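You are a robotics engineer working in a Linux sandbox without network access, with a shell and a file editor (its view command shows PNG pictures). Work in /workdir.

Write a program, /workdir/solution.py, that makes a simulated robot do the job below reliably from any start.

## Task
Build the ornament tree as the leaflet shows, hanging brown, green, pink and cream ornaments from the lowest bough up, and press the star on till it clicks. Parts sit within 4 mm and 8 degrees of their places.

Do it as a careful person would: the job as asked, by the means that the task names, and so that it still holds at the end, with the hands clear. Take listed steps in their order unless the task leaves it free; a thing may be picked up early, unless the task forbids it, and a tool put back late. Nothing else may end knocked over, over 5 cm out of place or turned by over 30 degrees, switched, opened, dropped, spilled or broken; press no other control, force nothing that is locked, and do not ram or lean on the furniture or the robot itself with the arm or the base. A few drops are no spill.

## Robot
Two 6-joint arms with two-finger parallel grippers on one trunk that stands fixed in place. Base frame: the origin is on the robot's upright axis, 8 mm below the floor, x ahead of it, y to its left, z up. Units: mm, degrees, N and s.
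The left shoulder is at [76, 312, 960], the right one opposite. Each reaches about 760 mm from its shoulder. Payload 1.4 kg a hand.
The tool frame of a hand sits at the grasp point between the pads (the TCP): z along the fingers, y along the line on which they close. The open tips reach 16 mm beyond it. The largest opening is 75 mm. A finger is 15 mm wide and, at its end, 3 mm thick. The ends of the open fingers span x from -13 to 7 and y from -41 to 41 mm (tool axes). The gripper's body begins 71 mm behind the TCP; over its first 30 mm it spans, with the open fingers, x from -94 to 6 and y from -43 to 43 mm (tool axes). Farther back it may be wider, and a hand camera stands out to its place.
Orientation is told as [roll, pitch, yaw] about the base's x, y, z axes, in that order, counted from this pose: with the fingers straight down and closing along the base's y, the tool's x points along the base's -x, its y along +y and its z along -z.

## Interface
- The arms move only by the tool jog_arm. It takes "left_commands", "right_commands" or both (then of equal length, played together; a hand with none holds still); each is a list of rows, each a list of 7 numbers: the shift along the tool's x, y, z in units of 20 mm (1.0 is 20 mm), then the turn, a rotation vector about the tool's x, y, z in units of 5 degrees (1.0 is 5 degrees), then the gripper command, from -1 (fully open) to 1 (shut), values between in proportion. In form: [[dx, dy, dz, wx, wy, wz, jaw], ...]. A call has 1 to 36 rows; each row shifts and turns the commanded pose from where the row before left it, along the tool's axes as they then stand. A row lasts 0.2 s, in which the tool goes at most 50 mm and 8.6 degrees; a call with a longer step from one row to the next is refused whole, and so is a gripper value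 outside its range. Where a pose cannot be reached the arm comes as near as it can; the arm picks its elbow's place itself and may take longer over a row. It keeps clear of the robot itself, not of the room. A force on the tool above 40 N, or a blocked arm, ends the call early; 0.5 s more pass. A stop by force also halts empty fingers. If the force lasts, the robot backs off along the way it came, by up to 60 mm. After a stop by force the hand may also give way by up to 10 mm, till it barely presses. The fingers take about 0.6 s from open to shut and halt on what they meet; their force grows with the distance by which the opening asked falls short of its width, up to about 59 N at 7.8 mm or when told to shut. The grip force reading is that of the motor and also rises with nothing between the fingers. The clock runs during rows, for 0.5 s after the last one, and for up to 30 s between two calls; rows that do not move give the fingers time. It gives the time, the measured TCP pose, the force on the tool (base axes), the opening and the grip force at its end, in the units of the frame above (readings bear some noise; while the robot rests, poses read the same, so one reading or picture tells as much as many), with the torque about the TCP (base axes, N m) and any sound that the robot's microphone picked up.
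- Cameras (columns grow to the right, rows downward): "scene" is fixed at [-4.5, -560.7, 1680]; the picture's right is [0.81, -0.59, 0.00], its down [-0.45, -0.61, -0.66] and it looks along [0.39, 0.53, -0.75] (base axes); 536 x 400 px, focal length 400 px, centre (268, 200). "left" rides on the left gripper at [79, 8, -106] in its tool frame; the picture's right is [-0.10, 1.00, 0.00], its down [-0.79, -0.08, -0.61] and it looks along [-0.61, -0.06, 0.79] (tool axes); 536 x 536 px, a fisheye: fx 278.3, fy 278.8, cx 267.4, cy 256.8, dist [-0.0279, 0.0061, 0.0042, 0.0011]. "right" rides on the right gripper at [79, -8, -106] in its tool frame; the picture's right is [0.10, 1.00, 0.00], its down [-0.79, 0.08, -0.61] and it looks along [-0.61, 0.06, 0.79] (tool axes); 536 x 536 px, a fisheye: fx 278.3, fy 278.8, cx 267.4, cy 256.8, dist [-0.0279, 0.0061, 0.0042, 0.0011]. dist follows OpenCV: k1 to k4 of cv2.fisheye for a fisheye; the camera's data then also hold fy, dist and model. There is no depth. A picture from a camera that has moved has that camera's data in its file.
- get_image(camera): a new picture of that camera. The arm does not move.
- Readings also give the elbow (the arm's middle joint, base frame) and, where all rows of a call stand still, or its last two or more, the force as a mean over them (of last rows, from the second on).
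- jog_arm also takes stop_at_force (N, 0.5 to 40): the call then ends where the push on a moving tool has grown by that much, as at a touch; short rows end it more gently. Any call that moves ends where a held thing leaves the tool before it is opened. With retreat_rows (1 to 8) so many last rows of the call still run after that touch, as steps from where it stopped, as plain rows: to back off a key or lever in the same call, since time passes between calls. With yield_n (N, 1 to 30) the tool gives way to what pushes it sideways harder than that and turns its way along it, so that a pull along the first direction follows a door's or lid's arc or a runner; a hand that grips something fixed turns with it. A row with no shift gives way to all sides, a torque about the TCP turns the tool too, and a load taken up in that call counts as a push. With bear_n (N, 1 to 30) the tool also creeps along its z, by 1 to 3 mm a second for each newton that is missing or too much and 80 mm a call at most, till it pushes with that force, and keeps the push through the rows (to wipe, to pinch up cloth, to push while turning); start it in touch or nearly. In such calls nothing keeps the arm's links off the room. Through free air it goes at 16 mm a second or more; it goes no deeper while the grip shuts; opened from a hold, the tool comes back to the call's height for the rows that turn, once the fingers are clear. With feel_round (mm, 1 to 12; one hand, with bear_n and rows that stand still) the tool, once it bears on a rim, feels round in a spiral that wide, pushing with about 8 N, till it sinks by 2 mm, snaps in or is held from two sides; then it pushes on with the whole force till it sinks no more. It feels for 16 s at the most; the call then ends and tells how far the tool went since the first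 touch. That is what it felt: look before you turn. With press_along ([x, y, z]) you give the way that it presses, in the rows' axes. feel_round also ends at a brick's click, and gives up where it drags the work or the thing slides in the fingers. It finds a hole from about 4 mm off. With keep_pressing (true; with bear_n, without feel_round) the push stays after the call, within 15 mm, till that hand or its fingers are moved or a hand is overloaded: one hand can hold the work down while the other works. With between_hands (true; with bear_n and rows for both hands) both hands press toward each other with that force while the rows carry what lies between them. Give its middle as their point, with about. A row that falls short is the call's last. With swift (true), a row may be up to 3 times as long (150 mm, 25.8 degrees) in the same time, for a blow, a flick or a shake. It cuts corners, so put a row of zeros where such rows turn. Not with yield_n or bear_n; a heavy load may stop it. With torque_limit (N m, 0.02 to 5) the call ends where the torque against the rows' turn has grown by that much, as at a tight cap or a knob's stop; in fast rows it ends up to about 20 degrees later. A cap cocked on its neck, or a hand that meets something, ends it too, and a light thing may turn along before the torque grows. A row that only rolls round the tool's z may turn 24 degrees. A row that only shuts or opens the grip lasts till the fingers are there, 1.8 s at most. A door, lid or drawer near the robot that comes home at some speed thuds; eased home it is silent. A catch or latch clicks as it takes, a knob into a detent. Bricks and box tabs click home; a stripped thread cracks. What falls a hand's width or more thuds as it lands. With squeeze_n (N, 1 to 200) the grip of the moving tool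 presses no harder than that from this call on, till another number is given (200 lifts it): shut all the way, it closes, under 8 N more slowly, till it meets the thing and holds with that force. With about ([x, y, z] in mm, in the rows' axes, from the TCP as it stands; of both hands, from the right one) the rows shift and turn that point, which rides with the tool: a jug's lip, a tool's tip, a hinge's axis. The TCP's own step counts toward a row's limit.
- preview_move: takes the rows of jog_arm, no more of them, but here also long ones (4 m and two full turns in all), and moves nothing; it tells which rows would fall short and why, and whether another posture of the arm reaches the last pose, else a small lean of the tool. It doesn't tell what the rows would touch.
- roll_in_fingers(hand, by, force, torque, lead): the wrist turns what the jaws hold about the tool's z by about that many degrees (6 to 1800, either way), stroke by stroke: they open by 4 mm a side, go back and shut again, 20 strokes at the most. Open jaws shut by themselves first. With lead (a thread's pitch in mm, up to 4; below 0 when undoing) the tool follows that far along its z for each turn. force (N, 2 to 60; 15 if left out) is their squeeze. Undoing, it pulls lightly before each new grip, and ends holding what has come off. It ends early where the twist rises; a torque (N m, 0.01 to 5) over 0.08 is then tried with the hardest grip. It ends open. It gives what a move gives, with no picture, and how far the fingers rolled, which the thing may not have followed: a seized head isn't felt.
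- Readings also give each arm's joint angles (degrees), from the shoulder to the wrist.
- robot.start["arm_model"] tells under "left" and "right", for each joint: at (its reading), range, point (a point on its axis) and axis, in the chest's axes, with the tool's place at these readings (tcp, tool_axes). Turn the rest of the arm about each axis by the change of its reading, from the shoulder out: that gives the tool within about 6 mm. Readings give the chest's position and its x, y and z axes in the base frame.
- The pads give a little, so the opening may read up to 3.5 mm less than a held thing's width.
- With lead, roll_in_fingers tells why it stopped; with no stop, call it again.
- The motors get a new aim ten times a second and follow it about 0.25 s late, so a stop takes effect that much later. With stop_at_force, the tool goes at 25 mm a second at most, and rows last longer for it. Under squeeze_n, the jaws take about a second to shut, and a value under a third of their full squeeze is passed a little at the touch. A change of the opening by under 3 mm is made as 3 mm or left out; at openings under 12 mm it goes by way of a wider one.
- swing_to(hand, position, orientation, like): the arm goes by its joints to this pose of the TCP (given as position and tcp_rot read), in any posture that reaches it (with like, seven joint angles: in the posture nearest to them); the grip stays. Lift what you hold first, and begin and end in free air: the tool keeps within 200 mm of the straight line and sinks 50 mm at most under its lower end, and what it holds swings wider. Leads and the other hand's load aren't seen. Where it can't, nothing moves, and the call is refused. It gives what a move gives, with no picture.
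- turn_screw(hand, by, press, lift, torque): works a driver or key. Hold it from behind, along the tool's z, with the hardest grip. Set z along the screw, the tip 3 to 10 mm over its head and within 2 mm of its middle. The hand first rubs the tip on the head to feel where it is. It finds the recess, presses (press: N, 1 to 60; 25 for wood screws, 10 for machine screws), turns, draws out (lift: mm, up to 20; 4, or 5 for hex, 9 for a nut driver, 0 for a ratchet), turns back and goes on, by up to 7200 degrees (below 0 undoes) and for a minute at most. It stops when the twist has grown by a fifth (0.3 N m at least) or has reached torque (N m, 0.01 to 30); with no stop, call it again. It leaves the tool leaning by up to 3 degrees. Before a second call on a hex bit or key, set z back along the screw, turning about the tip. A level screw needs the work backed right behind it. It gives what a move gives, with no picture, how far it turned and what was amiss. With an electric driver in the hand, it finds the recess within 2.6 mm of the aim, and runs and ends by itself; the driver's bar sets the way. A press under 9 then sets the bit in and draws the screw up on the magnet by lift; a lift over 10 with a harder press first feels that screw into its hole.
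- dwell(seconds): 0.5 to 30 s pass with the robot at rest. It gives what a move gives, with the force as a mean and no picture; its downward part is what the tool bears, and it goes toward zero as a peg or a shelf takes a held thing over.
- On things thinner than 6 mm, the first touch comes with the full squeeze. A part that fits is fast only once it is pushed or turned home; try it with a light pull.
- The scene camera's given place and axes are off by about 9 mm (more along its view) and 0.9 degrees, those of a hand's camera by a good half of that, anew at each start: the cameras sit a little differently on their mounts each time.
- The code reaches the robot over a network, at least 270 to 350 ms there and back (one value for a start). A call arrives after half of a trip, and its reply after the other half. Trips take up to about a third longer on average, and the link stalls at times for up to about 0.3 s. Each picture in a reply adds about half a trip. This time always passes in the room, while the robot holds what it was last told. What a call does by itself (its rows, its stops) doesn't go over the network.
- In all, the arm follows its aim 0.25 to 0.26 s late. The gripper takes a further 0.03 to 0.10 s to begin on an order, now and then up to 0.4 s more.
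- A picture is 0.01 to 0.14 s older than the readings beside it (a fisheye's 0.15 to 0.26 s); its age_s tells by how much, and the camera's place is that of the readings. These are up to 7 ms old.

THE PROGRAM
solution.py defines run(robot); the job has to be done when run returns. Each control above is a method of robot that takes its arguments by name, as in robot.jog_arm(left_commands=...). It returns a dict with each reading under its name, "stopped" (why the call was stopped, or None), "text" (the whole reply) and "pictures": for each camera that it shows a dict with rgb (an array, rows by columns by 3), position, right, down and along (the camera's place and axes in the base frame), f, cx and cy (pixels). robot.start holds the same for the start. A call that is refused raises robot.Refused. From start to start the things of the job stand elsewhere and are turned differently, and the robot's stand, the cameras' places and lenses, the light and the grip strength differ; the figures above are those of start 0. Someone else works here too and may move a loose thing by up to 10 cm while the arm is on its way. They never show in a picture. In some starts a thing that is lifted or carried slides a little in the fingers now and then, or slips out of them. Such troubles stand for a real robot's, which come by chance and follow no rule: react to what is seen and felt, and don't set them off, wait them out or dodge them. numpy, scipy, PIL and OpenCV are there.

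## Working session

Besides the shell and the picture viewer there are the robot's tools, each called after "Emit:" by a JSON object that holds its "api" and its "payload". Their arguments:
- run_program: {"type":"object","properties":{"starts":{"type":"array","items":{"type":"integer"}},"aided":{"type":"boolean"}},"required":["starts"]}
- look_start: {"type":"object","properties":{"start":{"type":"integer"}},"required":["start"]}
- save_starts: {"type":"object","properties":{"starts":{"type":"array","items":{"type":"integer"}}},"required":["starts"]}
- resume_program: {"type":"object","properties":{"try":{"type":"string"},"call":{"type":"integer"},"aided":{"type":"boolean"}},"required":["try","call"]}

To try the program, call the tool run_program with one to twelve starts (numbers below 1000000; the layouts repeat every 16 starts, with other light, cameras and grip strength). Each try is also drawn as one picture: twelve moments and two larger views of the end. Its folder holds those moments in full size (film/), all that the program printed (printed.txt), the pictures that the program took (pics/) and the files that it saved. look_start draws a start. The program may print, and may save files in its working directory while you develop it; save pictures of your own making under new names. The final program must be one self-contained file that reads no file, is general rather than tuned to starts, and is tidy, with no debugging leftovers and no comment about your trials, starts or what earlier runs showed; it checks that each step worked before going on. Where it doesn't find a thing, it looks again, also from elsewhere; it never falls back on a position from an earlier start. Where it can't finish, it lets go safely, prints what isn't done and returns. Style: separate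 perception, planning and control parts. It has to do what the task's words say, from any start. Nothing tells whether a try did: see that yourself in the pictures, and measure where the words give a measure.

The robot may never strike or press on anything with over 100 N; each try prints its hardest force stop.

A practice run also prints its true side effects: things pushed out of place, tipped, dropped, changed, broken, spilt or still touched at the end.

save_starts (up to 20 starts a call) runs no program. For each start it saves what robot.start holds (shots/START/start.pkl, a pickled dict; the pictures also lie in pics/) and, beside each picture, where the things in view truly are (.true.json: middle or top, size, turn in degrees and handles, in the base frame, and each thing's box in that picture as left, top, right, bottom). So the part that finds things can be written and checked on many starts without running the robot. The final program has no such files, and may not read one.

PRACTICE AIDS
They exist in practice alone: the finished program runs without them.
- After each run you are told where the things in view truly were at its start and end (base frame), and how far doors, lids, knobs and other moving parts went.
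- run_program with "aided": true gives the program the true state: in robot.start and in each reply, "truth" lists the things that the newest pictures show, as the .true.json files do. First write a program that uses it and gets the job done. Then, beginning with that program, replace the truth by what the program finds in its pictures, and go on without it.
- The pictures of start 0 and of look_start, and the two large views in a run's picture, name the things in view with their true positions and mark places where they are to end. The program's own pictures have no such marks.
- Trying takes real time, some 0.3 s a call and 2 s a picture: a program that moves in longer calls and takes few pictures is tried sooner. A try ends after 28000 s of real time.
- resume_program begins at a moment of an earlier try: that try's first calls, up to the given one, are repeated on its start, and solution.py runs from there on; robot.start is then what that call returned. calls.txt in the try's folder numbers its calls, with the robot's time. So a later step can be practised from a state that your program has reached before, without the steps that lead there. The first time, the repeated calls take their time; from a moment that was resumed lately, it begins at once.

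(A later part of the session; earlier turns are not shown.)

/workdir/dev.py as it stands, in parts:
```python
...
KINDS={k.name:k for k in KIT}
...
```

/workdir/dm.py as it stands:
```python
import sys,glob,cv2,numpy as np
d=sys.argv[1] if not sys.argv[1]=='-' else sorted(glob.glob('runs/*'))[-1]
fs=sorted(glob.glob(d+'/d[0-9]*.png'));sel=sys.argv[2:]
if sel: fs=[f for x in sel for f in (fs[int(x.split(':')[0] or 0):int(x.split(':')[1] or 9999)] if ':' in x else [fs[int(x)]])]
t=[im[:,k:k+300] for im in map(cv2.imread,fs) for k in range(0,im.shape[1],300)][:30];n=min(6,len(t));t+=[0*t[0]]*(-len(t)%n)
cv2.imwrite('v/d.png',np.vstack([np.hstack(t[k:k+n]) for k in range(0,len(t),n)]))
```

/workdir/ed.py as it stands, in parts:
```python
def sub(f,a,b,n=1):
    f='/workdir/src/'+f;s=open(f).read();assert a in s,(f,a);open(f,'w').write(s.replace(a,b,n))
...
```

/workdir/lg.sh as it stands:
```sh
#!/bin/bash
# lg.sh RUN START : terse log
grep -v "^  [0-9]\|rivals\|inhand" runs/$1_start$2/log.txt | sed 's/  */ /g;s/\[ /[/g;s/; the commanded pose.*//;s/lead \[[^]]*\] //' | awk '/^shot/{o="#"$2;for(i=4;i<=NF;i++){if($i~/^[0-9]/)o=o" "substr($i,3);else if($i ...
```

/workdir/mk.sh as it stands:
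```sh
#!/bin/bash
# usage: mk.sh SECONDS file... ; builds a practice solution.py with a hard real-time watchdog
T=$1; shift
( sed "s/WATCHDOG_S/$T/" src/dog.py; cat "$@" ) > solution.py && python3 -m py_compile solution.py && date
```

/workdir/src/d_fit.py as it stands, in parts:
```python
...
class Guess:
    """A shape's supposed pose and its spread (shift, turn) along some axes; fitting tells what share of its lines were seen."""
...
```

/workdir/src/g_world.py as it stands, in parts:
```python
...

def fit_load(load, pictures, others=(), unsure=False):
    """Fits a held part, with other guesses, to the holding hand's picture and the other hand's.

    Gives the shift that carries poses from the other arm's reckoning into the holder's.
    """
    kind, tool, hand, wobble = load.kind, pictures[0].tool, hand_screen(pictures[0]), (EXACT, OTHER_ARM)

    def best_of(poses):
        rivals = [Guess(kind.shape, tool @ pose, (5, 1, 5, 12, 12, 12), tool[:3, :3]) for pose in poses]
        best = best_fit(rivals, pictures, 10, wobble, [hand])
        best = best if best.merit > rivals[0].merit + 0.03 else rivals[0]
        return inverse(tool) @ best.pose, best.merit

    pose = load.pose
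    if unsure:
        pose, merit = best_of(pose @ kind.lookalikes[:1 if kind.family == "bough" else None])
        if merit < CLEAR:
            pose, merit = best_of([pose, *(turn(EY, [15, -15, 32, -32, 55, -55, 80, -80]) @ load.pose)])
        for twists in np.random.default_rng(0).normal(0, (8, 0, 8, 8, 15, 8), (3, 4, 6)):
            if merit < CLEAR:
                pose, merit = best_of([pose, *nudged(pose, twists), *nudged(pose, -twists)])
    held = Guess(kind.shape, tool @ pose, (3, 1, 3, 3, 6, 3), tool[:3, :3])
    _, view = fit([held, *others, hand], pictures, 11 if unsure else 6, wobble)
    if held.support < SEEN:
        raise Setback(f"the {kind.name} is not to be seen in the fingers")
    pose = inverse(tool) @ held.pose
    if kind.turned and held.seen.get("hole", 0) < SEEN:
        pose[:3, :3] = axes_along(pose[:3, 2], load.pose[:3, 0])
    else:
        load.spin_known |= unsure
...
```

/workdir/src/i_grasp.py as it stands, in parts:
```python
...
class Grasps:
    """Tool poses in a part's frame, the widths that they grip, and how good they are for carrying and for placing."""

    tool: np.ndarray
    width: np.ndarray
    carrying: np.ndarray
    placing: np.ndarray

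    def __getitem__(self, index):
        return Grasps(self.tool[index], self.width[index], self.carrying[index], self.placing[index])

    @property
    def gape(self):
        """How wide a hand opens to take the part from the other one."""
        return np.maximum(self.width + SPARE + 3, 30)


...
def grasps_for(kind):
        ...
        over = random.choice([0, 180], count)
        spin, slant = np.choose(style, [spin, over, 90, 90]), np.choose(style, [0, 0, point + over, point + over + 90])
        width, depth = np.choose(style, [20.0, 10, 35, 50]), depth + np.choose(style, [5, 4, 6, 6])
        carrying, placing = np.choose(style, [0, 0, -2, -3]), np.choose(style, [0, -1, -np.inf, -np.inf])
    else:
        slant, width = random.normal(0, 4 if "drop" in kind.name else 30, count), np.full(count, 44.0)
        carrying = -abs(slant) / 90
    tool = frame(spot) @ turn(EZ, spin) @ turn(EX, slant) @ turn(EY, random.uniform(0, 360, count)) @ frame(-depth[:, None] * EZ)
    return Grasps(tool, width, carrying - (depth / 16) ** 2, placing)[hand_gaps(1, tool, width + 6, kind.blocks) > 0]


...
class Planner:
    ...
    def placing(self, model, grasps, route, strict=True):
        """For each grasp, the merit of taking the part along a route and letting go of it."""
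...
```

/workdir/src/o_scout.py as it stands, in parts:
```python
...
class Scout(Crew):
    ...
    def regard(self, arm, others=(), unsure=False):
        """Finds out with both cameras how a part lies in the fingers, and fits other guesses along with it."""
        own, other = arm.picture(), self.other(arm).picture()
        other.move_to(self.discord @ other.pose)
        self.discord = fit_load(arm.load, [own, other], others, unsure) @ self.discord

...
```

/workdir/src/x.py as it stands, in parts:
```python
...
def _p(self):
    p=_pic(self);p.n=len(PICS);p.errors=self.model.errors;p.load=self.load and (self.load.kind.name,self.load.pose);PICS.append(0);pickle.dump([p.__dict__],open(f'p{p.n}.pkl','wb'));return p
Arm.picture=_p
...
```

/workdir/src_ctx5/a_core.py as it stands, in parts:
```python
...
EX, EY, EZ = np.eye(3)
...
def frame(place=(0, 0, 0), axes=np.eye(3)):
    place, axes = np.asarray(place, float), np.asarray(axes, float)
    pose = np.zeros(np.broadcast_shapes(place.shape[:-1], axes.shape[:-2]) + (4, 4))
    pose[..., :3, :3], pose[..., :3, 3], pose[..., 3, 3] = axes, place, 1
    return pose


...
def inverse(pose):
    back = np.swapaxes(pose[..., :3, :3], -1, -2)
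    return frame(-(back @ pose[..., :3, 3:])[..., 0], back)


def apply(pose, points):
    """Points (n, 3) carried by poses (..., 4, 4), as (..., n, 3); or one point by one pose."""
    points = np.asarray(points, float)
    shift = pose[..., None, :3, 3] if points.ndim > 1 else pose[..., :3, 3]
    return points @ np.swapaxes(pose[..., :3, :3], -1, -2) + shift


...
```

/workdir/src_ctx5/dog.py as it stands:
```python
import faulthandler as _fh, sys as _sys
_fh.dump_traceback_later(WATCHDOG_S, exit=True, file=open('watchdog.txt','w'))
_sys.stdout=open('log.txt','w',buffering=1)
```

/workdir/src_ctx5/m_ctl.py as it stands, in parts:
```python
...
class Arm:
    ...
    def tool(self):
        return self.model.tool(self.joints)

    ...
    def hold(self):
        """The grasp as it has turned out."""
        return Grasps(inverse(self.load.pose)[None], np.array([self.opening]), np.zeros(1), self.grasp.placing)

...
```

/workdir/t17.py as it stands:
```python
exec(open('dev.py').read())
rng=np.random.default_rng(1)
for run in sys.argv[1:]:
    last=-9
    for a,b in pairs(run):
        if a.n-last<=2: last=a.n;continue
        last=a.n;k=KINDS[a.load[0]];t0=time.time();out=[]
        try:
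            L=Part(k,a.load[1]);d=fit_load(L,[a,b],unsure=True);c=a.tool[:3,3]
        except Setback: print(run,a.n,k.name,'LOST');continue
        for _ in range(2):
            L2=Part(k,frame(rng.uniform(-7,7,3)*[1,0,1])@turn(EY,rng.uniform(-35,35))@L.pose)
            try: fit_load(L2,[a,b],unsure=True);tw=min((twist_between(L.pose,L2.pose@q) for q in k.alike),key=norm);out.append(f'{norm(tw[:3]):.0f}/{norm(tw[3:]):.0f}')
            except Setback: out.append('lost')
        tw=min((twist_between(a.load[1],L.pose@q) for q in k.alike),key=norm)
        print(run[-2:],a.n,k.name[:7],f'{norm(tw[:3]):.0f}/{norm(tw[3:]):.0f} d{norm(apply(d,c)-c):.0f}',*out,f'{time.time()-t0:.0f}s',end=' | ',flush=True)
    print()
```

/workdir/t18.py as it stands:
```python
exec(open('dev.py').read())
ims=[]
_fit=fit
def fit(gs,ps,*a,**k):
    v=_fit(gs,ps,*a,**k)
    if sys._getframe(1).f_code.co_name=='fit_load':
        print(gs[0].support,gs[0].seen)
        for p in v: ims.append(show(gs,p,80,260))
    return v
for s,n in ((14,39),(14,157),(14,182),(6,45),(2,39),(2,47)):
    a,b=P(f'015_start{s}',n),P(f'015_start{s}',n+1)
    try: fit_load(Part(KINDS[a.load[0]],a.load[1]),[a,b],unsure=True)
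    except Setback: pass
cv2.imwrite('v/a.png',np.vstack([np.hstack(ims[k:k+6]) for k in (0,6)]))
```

View /workdir/v/a.png

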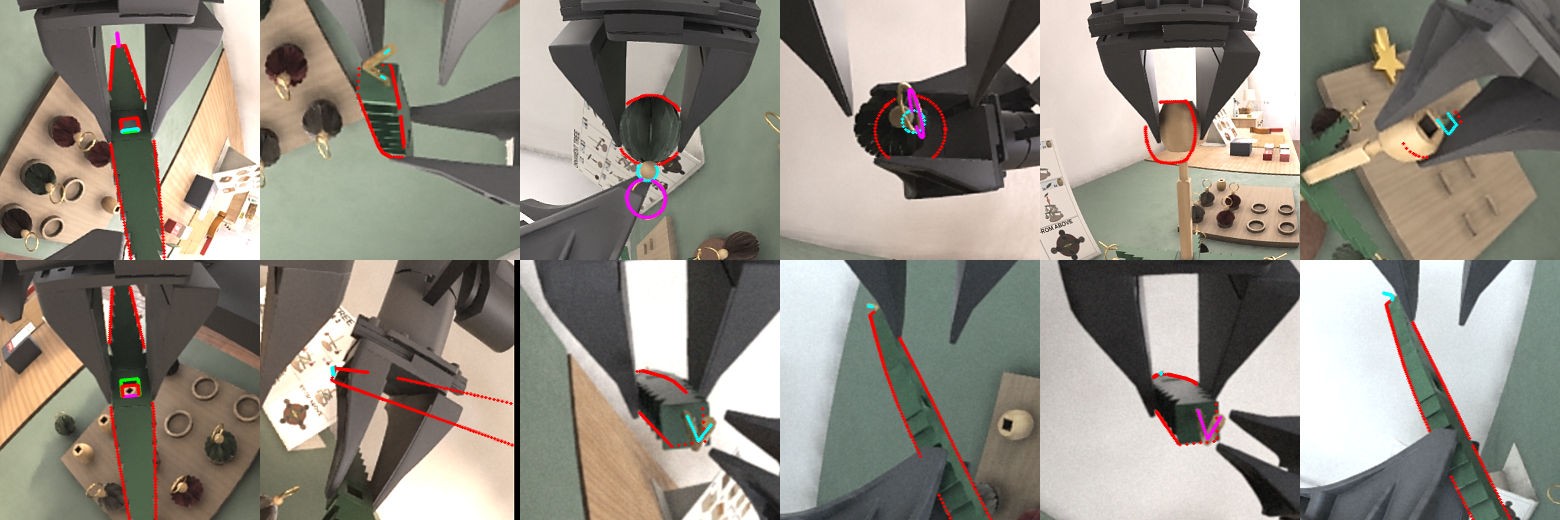

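```bash
cd /workdir && cat > /tmp/e.py <<'EOF'
from ed import *
sub('g_world.py','def fit_load(load, pictures, others=(), unsure=False):','def fit_load(load, spot, pictures, others=(), unsure=False):')
sub('g_world.py','"""Fits a held part, with other guesses,','"""Fits a part that is gripped at a spot, with other guesses,')
sub('g_world.py','''    def best_of(poses):
        rivals = [Guess(kind.shape, tool @ pose, (5, 1, 5, 12, 12, 12), tool[:3, :3]) for pose in poses]
''','''    def centred(pose, spread):
        return Guess(kind.shape, tool @ frame(-apply(pose, spot) * EY) @ pose, spread, tool[:3, :3])

    def best_of(poses):
        rivals = [centred(pose, (5, 0.7, 5, 12, 12, 12)) for pose in poses]
''')
sub('g_world.py','held = Guess(kind.shape, tool @ pose, (3, 1, 3, 3, 6, 3), tool[:3, :3])','held = centred(pose, (3, 1, 3, 3, 6, 3))')
sub('o_scout.py','fit_load(arm.load, [own','fit_load(arm.load, arm.grasp.spot[0], [own')
sub('i_grasp.py','''"""Tool poses in a part's frame, the widths that they grip, and how good they are for carrying and for placing."""

    tool: np.ndarray
''','''"""Tool poses in a part's frame, the spots and widths that they grip, and how good they are for carrying and placing."""

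    tool: np.ndarray
    spot: np.ndarray
''')
sub('i_grasp.py','return Grasps(self.tool[index], self.width[index], self.carrying[index], self.placing[index])','return Grasps(*(values[index] for values in vars(self).values()))')
sub('i_grasp.py','Grasps(tool, width,','Grasps(tool, spot, width,')
sub('m_ctl.py','Grasps(inverse(self.load.pose)[None], np.array([self.opening]), np.zeros(1), self.grasp.placing)','replace(self.grasp, tool=inverse(self.load.pose)[None], width=np.array([self.opening]))')
sub('x.py','(self.load.kind.name,self.load.pose)','(self.load.kind.name,self.load.pose,self.grasp.spot[0])')
EOF
PYTHONPATH=. python3 /tmp/e.py; cat >> dev.py <<'EOF'
def spot_of(a):
    if len(a.load)>2: return a.load[2]
    return inverse(a.load[1])[:3,3]*{'bough':EX,'trunk':EZ,'star':EZ}.get(KINDS[a.load[0]].family,0)
EOF
sed -i 's/a.load\[1\]),\[a,b\]/a.load[1]),spot_of(a),[a,b]/' t18.py; sed -i 's/fit_load(L,/fit_load(L,spot_of(a),/;s/fit_load(L2,/fit_load(L2,spot_of(a),/' t17.py; time timeout 300 python3 t18.py; FAM="st" ./par.sh t2.py 500 | awk '{printf "%s | ",$0}'
```

```text
0.6532262532350067 {'fir': np.float64(0.6998040261709971), 'wire': np.float64(0.6852770196416503), 'hole': np.float64(0.0)}
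0.3488133555949022 {'green': np.float64(0.23291715271807142), 'wood': np.float64(0.46834882119749394), 'wire': np.float64(0.38688713073421993)}
0.3890353253043449 {'wood': np.float64(0.363095591465607), 'hole': np.float64(0.5965592642419206)}
0.3906100082652451 {'fir': np.float64(0.27728308582031724), 'wire': np.float64(0.6802511030354988), 'hole': np.float64(0.3974648657791098)}
0.5548745668756421 {'fir': np.float64(0.5720501506243386), 'wire': np.float64(0.43162970439598075)}
0.43461629055525075 {'fir': np.float64(0.44814118315359236), 'wire': np.float64(0.335577682187224)}
0 3 -66 st:LR4 | 0 2 24 st:LR4 | 1 2 -18 st:LR6 | 1 2 72 st:LR7 | 2 7 3 st:LRL6 | 2 1 -87 st:LR5 | 3 2 73 st:LR4 | 3 2 -17 st:LR5 | 4 7 -3 st:LRL6 | 4 1 87 st:LR4 | 5 2 6 st:LR4 | 5 2 -84 st:LR4 | 6 2 -67 st:LR5 | 6 2 23 st:LR5 | 7 2 -12 st:LR4 | 7 2 78 st:LR4 | 8 3 13 st:LR4 | 8 2 -77 st:LR4 | 9 2 -47 st:LR7 | 9 2 43 st:LR5 | 10 2 31 st:LR4 | 10 8 -59 st:LRL6 | 11 2 69 st:LR4 | 11 2 -21 st:RL4 | 12 2 70 st:LR4 | 12 7 -20 st:LRL6 | 13 1 -44 st:LR7 | 13 2 46 st:LR5 | 14 2 25 st:LR4 | 14 2 -65 st:L5 | 15 2 10 st:LR4 | 15 2 -80 st:LR4 | 
real	0m24.921s
user	0m24.811s
sys	0m0.097s
```

```bash
cd /workdir && ./mk.sh 5400 src/[a-z]_*.py src/x.py
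```

```text
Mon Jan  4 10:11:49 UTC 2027
```

Emit:
{"api": "run_program", "payload": {"starts": [16,17,18,19,22,44]}}

```text
start 16: the program ran to its end; ended at 438 s after 165 calls; force stops 0; side effects: none; picture: runs/017_start16/film.png
truly, at the start (base frame, mm): ornament tree stand middle [405.0, 221.0, 876.0], turned -66.0 degrees; turned trunk middle [399.0, -121.0, 798.0], turned 27.0 degrees; longest fir bough middle [478.0, 545.0, 781.0], turned -82.0 degrees; little brown paper ball middle [272.0, 59.0, 765.0], turned 88.0 degrees; little brown paper ball middle [353.0, -33.0, 804.0], turned 11.0 degrees; trunk bead middle [485.0, -151.0, 783.0], turned -78.0 degrees; long fir bough middle [416.0, 535.0, 781.0], turned -82.0 degrees; little green paper ball middle [647.0, -240.0, 765.0], turned -161.0 degrees; little green paper ball middle [323.0, -208.0, 759.0], turned 110.0 degrees; trunk bead middle [548.0, -137.0, 783.0], turned -78.0 degrees; short fir bough middle [354.0, 526.0, 781.0], turned -82.0 degrees; little pink paper drop middle [519.0, 35.0, 804.0], turned -78.0 degrees; little pink paper drop middle [535.0, -43.0, 804.0], turned -78.0 degrees; trunk bead middle [612.0, -124.0, 783.0], turned -78.0 degrees; shortest fir bough middle [283.0, 571.0, 781.0], turned -82.0 degrees; little cream paper drop middle [591.0, 51.0, 804.0], turned -78.0 degrees
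truly, at the end (base frame, mm): ornament tree stand middle [405.0, 221.0, 876.0], turned -66.0 degrees; turned trunk middle [399.0, -121.0, 798.0], turned 27.0 degrees; longest fir bough middle [478.0, 545.0, 781.0], turned -82.0 degrees; little brown paper ball middle [272.0, 59.0, 765.0], turned 88.0 degrees; little brown paper ball middle [287.0, -47.0, 759.0], turned -164.0 degrees; trunk bead middle [485.0, -151.0, 783.0], turned -78.0 degrees; long fir bough middle [416.0, 535.0, 781.0], turned -82.0 degrees; little green paper ball middle [647.0, -240.0, 765.0], turned -161.0 degrees; little green paper ball middle [323.0, -208.0, 759.0], turned 110.0 degrees; trunk bead middle [548.0, -137.0, 783.0], turned -78.0 degrees; short fir bough middle [354.0, 526.0, 781.0], turned -82.0 degrees; little pink paper drop middle [519.0, 35.0, 804.0], turned -78.0 degrees; little pink paper drop middle [535.0, -43.0, 804.0], turned -78.0 degrees; trunk bead middle [612.0, -124.0, 783.0], turned -78.0 degrees; shortest fir bough middle [283.0, 571.0, 781.0], turned -82.0 degrees; little cream paper drop middle [591.0, 51.0, 804.0], turned -78.0 degrees

start 17: the program crashed; ended at 165 s after 68 calls; force stops 0; side effects: fir trunk is still touched; picture: runs/017_start17/film.png
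truly, at the start (base frame, mm): ornament tree stand middle [566.0, -35.0, 877.0], turned 162.0 degrees; turned trunk middle [492.0, -494.0, 765.0], turned 160.0 degrees; longest fir bough middle [657.0, 286.0, 782.0], turned -106.0 degrees; little brown paper ball middle [389.0, -462.0, 766.0], turned 173.0 degrees; little brown paper ball middle [370.0, -263.0, 805.0], turned 91.0 degrees; trunk bead middle [394.0, -341.0, 784.0], turned -108.0 degrees; long fir bough middle [597.0, 304.0, 782.0], turned -106.0 degrees; little green paper ball middle [447.0, -174.0, 805.0], turned -108.0 degrees; little green paper ball middle [319.0, -438.0, 767.0], turned 17.0 degrees; trunk bead middle [456.0, -361.0, 784.0], turned -108.0 degrees; short fir bough middle [537.0, 322.0, 782.0], turned -106.0 degrees; little pink paper drop middle [517.0, -197.0, 805.0], turned -108.0 degrees; little pink paper drop middle [492.0, -273.0, 805.0], turned -108.0 degrees; trunk bead middle [517.0, -381.0, 784.0], turned -108.0 degrees; shortest fir bough middle [491.0, 392.0, 782.0], turned -106.0 degrees; little cream paper drop middle [587.0, -220.0, 805.0], turned -108.0 degrees
truly, at the end (base frame, mm): ornament tree stand middle [566.0, -35.0, 877.0], turned 162.0 degrees; turned trunk middle [338.0, -122.0, 890.0], turned -112.0 degrees; longest fir bough middle [657.0, 286.0, 782.0], turned -106.0 degrees; little brown paper ball middle [389.0, -462.0, 766.0], turned 173.0 degrees; little brown paper ball middle [370.0, -263.0, 805.0], turned 91.0 degrees; trunk bead middle [394.0, -341.0, 784.0], turned -108.0 degrees; long fir bough middle [597.0, 304.0, 782.0], turned -106.0 degrees; little green paper ball middle [447.0, -174.0, 805.0], turned -108.0 degrees; little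 green paper ball middle [319.0, -438.0, 767.0], turned 17.0 degrees; trunk bead middle [456.0, -361.0, 784.0], turned -108.0 degrees; short fir bough middle [537.0, 322.0, 782.0], turned -106.0 degrees; little pink paper drop middle [517.0, -197.0, 805.0], turned -108.0 degrees; little pink paper drop middle [492.0, -273.0, 805.0], turned -108.0 degrees; trunk bead middle [517.0, -381.0, 784.0], turned -108.0 degrees; shortest fir bough middle [491.0, 392.0, 782.0], turned -106.0 degrees; little cream paper drop middle [587.0, -220.0, 805.0], turned -108.0 degrees
Traceback (most recent call last):
  File "solution.py", line 2390, in run
    builder.build(stages)
    ~~~~~~~~~~~~~^^^^^^^^
  File "solution.py", line 2360, in build
    persist(partial(self.complete, stages[0]))
    ~~~~~~~^^^^^^^^^^^^^^^^^^^^^^^^^^^^^^^^^^^
  File "solution.py", line 2381, in persist
    return action(setbacks)
  File "solution.py", line 2355, in complete
    self.advance(self.undone(stage))
    ~~~~~~~~~~~~^^^^^^^^^^^^^^^^^^^^
  File "solution.py", line 2333, in advance
    self.fetch(steps)
    ~~~~~~~~~~^^^^^^^
  File "solution.py", line 2166, in fetch
    self.hold_out(self.holder, planner)
    ~~~~~~~~~~~~~^^^^^^^^^^^^^^^^^^^^^^
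  File "solution.py", line 2177, in hold_out
    self.regard(arm, unsure=True)
    ~~~~~~~~~~~^^^^^^^^^^^^^^^^^^
  File "solution.py", line 2088, in regard
    self.discord = fit_load(arm.load, arm.grasp.spot[0], [own, other], others, unsure) @ self.discord
                   ~~~~~~~~^^^^^^^^^^^^^^^^^^^^^^^^^^^^^^^^^^^^^^^^^^^^^^^^^^^^^^^^^^^
  File "solution.py", line 2444, in fit_load
    p0=load.pose;r=_fl(load,*a,**k);c=a[0][0].tool[:3,3];print('   inhand',twist_between(p0,load.pose).round(1),'discord',(apply(r,c)-c).round(1));return r
                                      ^^^^^^^^^^^^
AttributeError: 'numpy.float64' object has no attribute 'tool'

start 18: the program crashed; ended at 186 s after 70 calls; force stops 0; side effects: fir trunk is still touched; picture: runs/017_start18/film.png
truly, at the start (base frame, mm): ornament tree stand middle [466.0, 286.0, 876.0], turned 3.0 degrees; turned trunk middle [317.0, -88.0, 798.0], turned -60.0 degrees; longest fir bough middle [475.0, 590.0, 781.0], turned -86.0 degrees; little brown paper ball middle [321.0, 57.0, 804.0], turned -84.0 degrees; little brown paper ball middle [329.0, -22.0, 804.0], turned -84.0 degrees; trunk bead middle [414.0, -109.0, 783.0], turned -84.0 degrees; long fir bough middle [412.0, 586.0, 781.0], turned -86.0 degrees; little green paper ball middle [368.0, -231.0, 766.0], turned -135.0 degrees; little green paper ball middle [399.0, -58.0, 804.0], turned -168.0 degrees; trunk bead middle [479.0, -103.0, 783.0], turned -84.0 degrees; short fir bough middle [349.0, 581.0, 781.0], turned -86.0 degrees; little pink paper drop middle [468.0, 72.0, 804.0], turned -84.0 degrees; little pink paper drop middle [476.0, -7.0, 804.0], turned -84.0 degrees; trunk bead middle [544.0,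 -96.0, 783.0], turned -84.0 degrees; shortest fir bough middle [282.0, 632.0, 781.0], turned -86.0 degrees; little cream paper drop middle [542.0, 80.0, 804.0], turned -84.0 degrees
truly, at the end (base frame, mm): ornament tree stand middle [466.0, 286.0, 876.0], turned 3.0 degrees; turned trunk middle [465.0, 285.0, 1051.0], turned 2.0 degrees; longest fir bough middle [475.0, 590.0, 781.0], turned -86.0 degrees; little brown paper ball middle [321.0, 57.0, 804.0], turned -84.0 degrees; little brown paper ball middle [329.0, -22.0, 804.0], turned -84.0 degrees; trunk bead middle [414.0, -109.0, 783.0], turned -84.0 degrees; long fir bough middle [412.0, 586.0, 781.0], turned -86.0 degrees; little green paper ball middle [368.0, -231.0, 766.0], turned -135.0 degrees; little green paper ball middle [399.0, -58.0, 804.0], turned -168.0 degrees; trunk bead middle [479.0, -103.0, 783.0], turned -84.0 degrees; short fir bough middle [349.0, 581.0, 781.0], turned -86.0 degrees; little pink paper drop middle [468.0, 72.0, 804.0], turned -84.0 degrees; little pink paper drop middle [476.0, -7.0, 804.0], turned -84.0 degrees; trunk bead middle [544.0, -96.0, 783.0], turned -84.0 degrees; shortest fir bough middle [282.0, 632.0, 781.0], turned -86.0 degrees; little cream paper drop middle [542.0, 80.0, 804.0], turned -84.0 degrees
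Traceback (most recent call last):
  File "solution.py", line 2390, in run
    builder.build(stages)
    ~~~~~~~~~~~~~^^^^^^^^
  File "solution.py", line 2360, in build
    persist(partial(self.complete, stages[0]))
    ~~~~~~~^^^^^^^^^^^^^^^^^^^^^^^^^^^^^^^^^^^
  File "solution.py", line 2381, in persist
    return action(setbacks)
  File "solution.py", line 2355, in complete
    self.advance(self.undone(stage))
    ~~~~~~~~~~~~^^^^^^^^^^^^^^^^^^^^
  File "solution.py", line 2336, in advance
    self.deliver(steps)
    ~~~~~~~~~~~~^^^^^^^
  File "solution.py", line 2301, in deliver
    tools = self.line_up(arm, planner, route)
  File "solution.py", line 2227, in line_up
    tools = self.aim_at(arm, route, unsure=True)
  File "solution.py", line 2213, in aim_at
    self.regard(arm, [tree, target][:1 + bool(limb)], unsure)
    ~~~~~~~~~~~^^^^^^^^^^^^^^^^^^^^^^^^^^^^^^^^^^^^^^^^^^^^^^
  File "solution.py", line 2088, in regard
    self.discord = fit_load(arm.load, arm.grasp.spot[0], [own, other], others, unsure) @ self.discord
                   ~~~~~~~~^^^^^^^^^^^^^^^^^^^^^^^^^^^^^^^^^^^^^^^^^^^^^^^^^^^^^^^^^^^
  File "solution.py", line 2444, in fit_load
    p0=load.pose;r=_fl(load,*a,**k);c=a[0][0].tool[:3,3];print('   inhand',twist_between(p0,load.pose).round(1),'discord',(apply(r,c)-c).round(1));return r
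                                      ^^^^^^^^^^^^
AttributeError: 'numpy.float64' object has no attribute 'tool'

start 19: the program crashed; ended at 190 s after 70 calls; force stops 0; side effects: fir trunk is still touched; picture: runs/017_start19/film.png
truly, at the start (base frame, mm): ornament tree stand middle [447.0, 13.0, 864.0], turned -107.0 degrees; turned trunk middle [231.0, -440.0, 752.0], turned 158.0 degrees; longest fir bough middle [643.0, 262.0, 769.0], turned -99.0 degrees; little brown paper ball middle [321.0, -139.0, 792.0], turned -83.0 degrees; little brown paper ball middle [300.0, -256.0, 792.0], turned -110.0 degrees; trunk bead middle [340.0, -371.0, 771.0], turned -110.0 degrees; long fir bough middle [581.0, 272.0, 769.0], turned -99.0 degrees; little green paper ball middle [396.0, -205.0, 792.0], turned -110.0 degrees; little green paper ball middle [370.0, -281.0, 792.0], turned -110.0 degrees; trunk bead middle [401.0, -393.0, 771.0], turned -110.0 degrees; short fir bough middle [519.0, 282.0, 769.0], turned -99.0 degrees; little pink paper drop middle [466.0, -230.0, 792.0], turned -110.0 degrees; little pink paper drop middle [439.0, -305.0, 792.0], turned -110.0 degrees; trunk bead middle [462.0, -414.0, 771.0], turned -110.0 degrees; shortest fir bough middle [465.0, 347.0, 769.0], turned -99.0 degrees; little cream paper drop middle [536.0, -255.0, 792.0], turned -110.0 degrees
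truly, at the end (base frame, mm): ornament tree stand middle [447.0, 13.0, 864.0], turned -107.0 degrees; turned trunk middle [526.0, -116.0, 883.0], turned 147.0 degrees; longest fir bough middle [643.0, 262.0, 769.0], turned -99.0 degrees; little brown paper ball middle [321.0, -139.0, 792.0], turned -83.0 degrees; little brown paper ball middle [300.0, -256.0, 792.0], turned -110.0 degrees; trunk bead middle [340.0, -371.0, 771.0], turned -110.0 degrees; long fir bough middle [581.0, 272.0, 769.0], turned -99.0 degrees; little green paper ball middle [396.0, -205.0, 792.0], turned -110.0 degrees; little green paper ball middle [370.0, -281.0, 792.0], turned -110.0 degrees; short fir bough middle [519.0, 282.0, 769.0], turned -99.0 degrees; little pink paper drop middle [466.0, -230.0, 792.0], turned -110.0 degrees; trunk bead middle [462.0, -414.0, 771.0], turned -110.0 degrees; shortest fir bough middle [465.0, 347.0, 769.0], turned -99.0 degrees; little cream paper drop middle [536.0, -255.0, 792.0], turned -110.0 degrees; little cream paper drop middle [509.0, -330.0, 792.0], turned -110.0 degrees; gold star middle [398.0, 333.0, 752.0], turned 149.0 degrees
Traceback (most recent call last):
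  File "solution.py", line 2390, in run
    builder.build(stages)
    ~~~~~~~~~~~~~^^^^^^^^
  File "solution.py", line 2360, in build
    persist(partial(self.complete, stages[0]))
    ~~~~~~~^^^^^^^^^^^^^^^^^^^^^^^^^^^^^^^^^^^
  File "solution.py", line 2381, in persist
    return action(setbacks)
  File "solution.py", line 2355, in complete
    self.advance(self.undone(stage))
    ~~~~~~~~~~~~^^^^^^^^^^^^^^^^^^^^
  File "solution.py", line 2333, in advance
    self.fetch(steps)
    ~~~~~~~~~~^^^^^^^
  File "solution.py", line 2166, in fetch
    self.hold_out(self.holder, planner)
    ~~~~~~~~~~~~~^^^^^^^^^^^^^^^^^^^^^^
  File "solution.py", line 2177, in hold_out
    self.regard(arm, unsure=True)
    ~~~~~~~~~~~^^^^^^^^^^^^^^^^^^
  File "solution.py", line 2088, in regard
    self.discord = fit_load(arm.load, arm.grasp.spot[0], [own, other], others, unsure) @ self.discord
                   ~~~~~~~~^^^^^^^^^^^^^^^^^^^^^^^^^^^^^^^^^^^^^^^^^^^^^^^^^^^^^^^^^^^
  File "solution.py", line 2444, in fit_load
    p0=load.pose;r=_fl(load,*a,**k);c=a[0][0].tool[:3,3];print('   inhand',twist_between(p0,load.pose).round(1),'discord',(apply(r,c)-c).round(1));return r
                                      ^^^^^^^^^^^^
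AttributeError: 'numpy.float64' object has no attribute 'tool'

start 22: the program crashed; ended at 171 s after 68 calls; force stops 0; side effects: fir trunk is still touched; picture: runs/017_start22/film.png
truly, at the start (base frame, mm): ornament tree stand middle [327.0, 204.0, 874.0], turned 113.0 degrees; turned trunk middle [331.0, -173.0, 796.0], turned -92.0 degrees; longest fir bough middle [399.0, 476.0, 778.0], turned -93.0 degrees; little brown paper ball middle [252.0, 49.0, 763.0], turned 19.0 degrees; little brown paper ball middle [257.0, -230.0, 801.0], turned -36.0 degrees; trunk bead middle [338.0, -225.0, 781.0], turned -77.0 degrees; long fir bough middle [336.0, 479.0, 778.0], turned -93.0 degrees; little green paper ball middle [298.0, -55.0, 801.0], turned -77.0 degrees; little green paper ball middle [481.0, -311.0, 763.0], turned -140.0 degrees; trunk bead middle [401.0, -211.0, 781.0], turned -77.0 degrees; short fir bough middle [273.0, 483.0, 778.0], turned -93.0 degrees; little pink paper drop middle [370.0, -39.0, 802.0], turned -77.0 degrees; little pink paper drop middle [387.0, -117.0, 802.0], turned -77.0 degrees; trunk bead middle [465.0, -197.0, 781.0], turned -77.0 degrees; shortest fir bough middle [214.0, 542.0, 778.0], turned -93.0 degrees; little cream paper drop middle [442.0, -22.0, 802.0], turned -77.0 degrees
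truly, at the end (base frame, mm): ornament tree stand middle [327.0, 204.0, 874.0], turned 113.0 degrees; turned trunk middle [326.0, 203.0, 1041.0], turned 21.0 degrees; longest fir bough middle [399.0, 476.0, 778.0], turned -93.0 degrees; little brown paper ball middle [252.0, 49.0, 763.0], turned 19.0 degrees; little brown paper ball middle [257.0, -230.0, 801.0], turned -36.0 degrees; trunk bead middle [338.0, -225.0, 781.0], turned -77.0 degrees; long fir bough middle [336.0, 479.0, 778.0], turned -93.0 degrees; little green paper ball middle [298.0, -55.0, 801.0], turned -77.0 degrees; little green paper ball middle [481.0, -311.0, 763.0], turned -140.0 degrees; trunk bead middle [401.0, -211.0, 781.0], turned -77.0 degrees; short fir bough middle [273.0, 483.0, 778.0], turned -93.0 degrees; little pink paper drop middle [370.0, -39.0, 802.0], turned -77.0 degrees; little pink paper drop middle [387.0, -117.0, 802.0], turned -77.0 degrees; trunk bead middle [465.0, -197.0, 781.0], turned -77.0 degrees; shortest fir bough middle [214.0, 542.0, 778.0], turned -93.0 degrees; little cream paper drop middle [442.0, -22.0, 802.0], turned -77.0 degrees
Traceback (most recent call last):
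  File "solution.py", line 2390, in run
    builder.build(stages)
    ~~~~~~~~~~~~~^^^^^^^^
  File "solution.py", line 2360, in build
    persist(partial(self.complete, stages[0]))
    ~~~~~~~^^^^^^^^^^^^^^^^^^^^^^^^^^^^^^^^^^^
  File "solution.py", line 2381, in persist
    return action(setbacks)
  File "solution.py", line 2355, in complete
    self.advance(self.undone(stage))
    ~~~~~~~~~~~~^^^^^^^^^^^^^^^^^^^^
  File "solution.py", line 2336, in advance
    self.deliver(steps)
    ~~~~~~~~~~~~^^^^^^^
  File "solution.py", line 2301, in deliver
    tools = self.line_up(arm, planner, route)
  File "solution.py", line 2227, in line_up
    tools = self.aim_at(arm, route, unsure=True)
  File "solution.py", line 2213, in aim_at
    self.regard(arm, [tree, target][:1 + bool(limb)], unsure)
    ~~~~~~~~~~~^^^^^^^^^^^^^^^^^^^^^^^^^^^^^^^^^^^^^^^^^^^^^^
  File "solution.py", line 2088, in regard
    self.discord = fit_load(arm.load, arm.grasp.spot[0], [own, other], others, unsure) @ self.discord
                   ~~~~~~~~^^^^^^^^^^^^^^^^^^^^^^^^^^^^^^^^^^^^^^^^^^^^^^^^^^^^^^^^^^^
  File "solution.py", line 2444, in fit_load
    p0=load.pose;r=_fl(load,*a,**k);c=a[0][0].tool[:3,3];print('   inhand',twist_between(p0,load.pose).round(1),'discord',(apply(r,c)-c).round(1));return r
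                                      ^^^^^^^^^^^^
AttributeError: 'numpy.float64' object has no attribute 'tool'

start 44: the program crashed; ended at 169 s after 69 calls; force stops 0; side effects: fir trunk is still touched; picture: runs/017_start44/film.png
truly, at the start (base frame, mm): ornament tree stand middle [562.0, 130.0, 876.0], turned -110.0 degrees; turned trunk middle [449.0, -336.0, 765.0], turned 1.0 degrees; longest fir bough middle [637.0, 520.0, 781.0], turned -80.0 degrees; little brown paper ball middle [368.0, -56.0, 804.0], turned -89.0 degrees; little brown paper ball middle [369.0, -136.0, 804.0], turned -89.0 degrees; trunk bead middle [446.0, -230.0, 783.0], turned -89.0 degrees; long fir bough middle [574.0, 509.0, 781.0], turned -80.0 degrees; little green paper ball middle [374.0, -271.0, 804.0], turned 130.0 degrees; little green paper ball middle [443.0, -135.0, 804.0], turned -89.0 degrees; trunk bead middle [511.0, -229.0, 783.0], turned -89.0 degrees; short fir bough middle [512.0, 498.0, 781.0], turned -80.0 degrees; little pink paper drop middle [516.0, -54.0, 804.0], turned -89.0 degrees; little pink paper drop middle [517.0, -134.0, 804.0], turned -89.0 degrees; trunk bead middle [576.0, -229.0, 783.0], turned -89.0 degrees; shortest fir bough middle [441.0, 542.0, 781.0], turned -80.0 degrees; little cream paper drop middle [590.0, -53.0, 804.0], turned -89.0 degrees
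truly, at the end (base frame, mm): ornament tree stand middle [562.0, 130.0, 876.0], turned -110.0 degrees; turned trunk middle [501.0, -106.0, 969.0], turned 138.0 degrees; longest fir bough middle [637.0, 520.0, 781.0], turned -80.0 degrees; little brown paper ball middle [368.0, -56.0, 804.0], turned -89.0 degrees; little brown paper ball middle [369.0, -136.0, 804.0], turned -89.0 degrees; trunk bead middle [446.0, -230.0, 783.0], turned -89.0 degrees; long fir bough middle [574.0, 509.0, 781.0], turned -80.0 degrees; little green paper ball middle [374.0, -271.0, 804.0], turned 130.0 degrees; little green paper ball middle [443.0, -135.0, 804.0], turned -89.0 degrees; trunk bead middle [511.0, -229.0, 783.0], turned -89.0 degrees; short fir bough middle [512.0, 498.0, 781.0], turned -80.0 degrees; little pink paper drop middle [516.0, -54.0, 804.0], turned -89.0 degrees; little pink paper drop middle [517.0, -134.0, 804.0], turned -89.0 degrees; shortest fir bough middle [441.0, 542.0, 781.0], turned -80.0 degrees; little cream paper drop middle [590.0, -53.0, 804.0], turned -89.0 degrees; little cream paper drop middle [591.0, -133.0, 804.0], turned -89.0 degrees
Traceback (most recent call last):
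  File "solution.py", line 2390, in run
    builder.build(stages)
    ~~~~~~~~~~~~~^^^^^^^^
  File "solution.py", line 2360, in build
    persist(partial(self.complete, stages[0]))
    ~~~~~~~^^^^^^^^^^^^^^^^^^^^^^^^^^^^^^^^^^^
  File "solution.py", line 2381, in persist
    return action(setbacks)
  File "solution.py", line 2355, in complete
    self.advance(self.undone(stage))
    ~~~~~~~~~~~~^^^^^^^^^^^^^^^^^^^^
  File "solution.py", line 2333, in advance
    self.fetch(steps)
    ~~~~~~~~~~^^^^^^^
  File "solution.py", line 2166, in fetch
    self.hold_out(self.holder, planner)
    ~~~~~~~~~~~~~^^^^^^^^^^^^^^^^^^^^^^
  File "solution.py", line 2177, in hold_out
    self.regard(arm, unsure=True)
    ~~~~~~~~~~~^^^^^^^^^^^^^^^^^^
  File "solution.py", line 2088, in regard
    self.discord = fit_load(arm.load, arm.grasp.spot[0], [own, other], others, unsure) @ self.discord
                   ~~~~~~~~^^^^^^^^^^^^^^^^^^^^^^^^^^^^^^^^^^^^^^^^^^^^^^^^^^^^^^^^^^^
  File "solution.py", line 2444, in fit_load
    p0=load.pose;r=_fl(load,*a,**k);c=a[0][0].tool[:3,3];print('   inhand',twist_between(p0,load.pose).round(1),'discord',(apply(r,c)-c).round(1));return r
                                      ^^^^^^^^^^^^
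AttributeError: 'numpy.float64' object has no attribute 'tool'
```

```bash
cd /workdir && sed -i 's/c=a\[0\]\[0\].tool/c=a[1][0].tool/' src/x.py && cat >> src/x.py <<'EOF'
_run=run
def run(robot):
    import traceback
    try: _run(robot)
    except Exception as e:
        print('Giving CRASH',traceback.format_exc());sys.stdout.flush();sys.tracebacklimit=0;raise RuntimeError('crash, see log.txt') from None
EOF
./lg.sh 017 16 1500; echo; grep -h "SURVEY" runs/017_*/log.txt; python3 dm.py runs/017_start16 :
```

```text
#0 31; #1 30h52; #2 42h42; #3 28h39; #4 37w88; #5 16w12; #6 29w39; #7 23w04; #8 45w66; #9 87w86; SURVEY 99 [408.43 241.93 1016.75] {'bead': 3, 'trunk': 1, 'cream drop': 2, 'pink drop': 1, 'green ball': 2} #10 80; 
===== trunk 281.8 101 10:19:11 #11 57h49; #12 72h84; 
Trying again: found no way to take the trunk to its place. 
===== trunk 322.2 145 10:21:17 #13 73h81; 
Trying again: found no way to take the trunk to its place. 
===== trunk 322.2 146 10:21:24 #14 66h78; 
Trying again: found no way to take the trunk to its place. 
===== trunk 322.2 148 10:21:32 #15 67h89; 
Giving up: found no way to take the trunk to its place. Not done: trunk, longest bough, brown ball, brown ball, bead, long bough, green ball, green ball, bead, short bough, pink drop, pink drop, bead, shortest bough, cream drop, cream drop, star. 

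SURVEY 99 [ 408.43  241.93 1016.75] {'bead': 3, 'trunk': 1, 'cream drop': 2, 'pink drop': 1, 'green ball': 2}
SURVEY 63 [565.08 -38.3  986.58] {}
SURVEY 64 [462.66 282.33 982.15] {}
SURVEY 62 [444.6    9.91 975.47] {}
SURVEY 59 [330.66 205.34 984.69] {}
SURVEY 62 [565.87 128.44 986.03] {}
```

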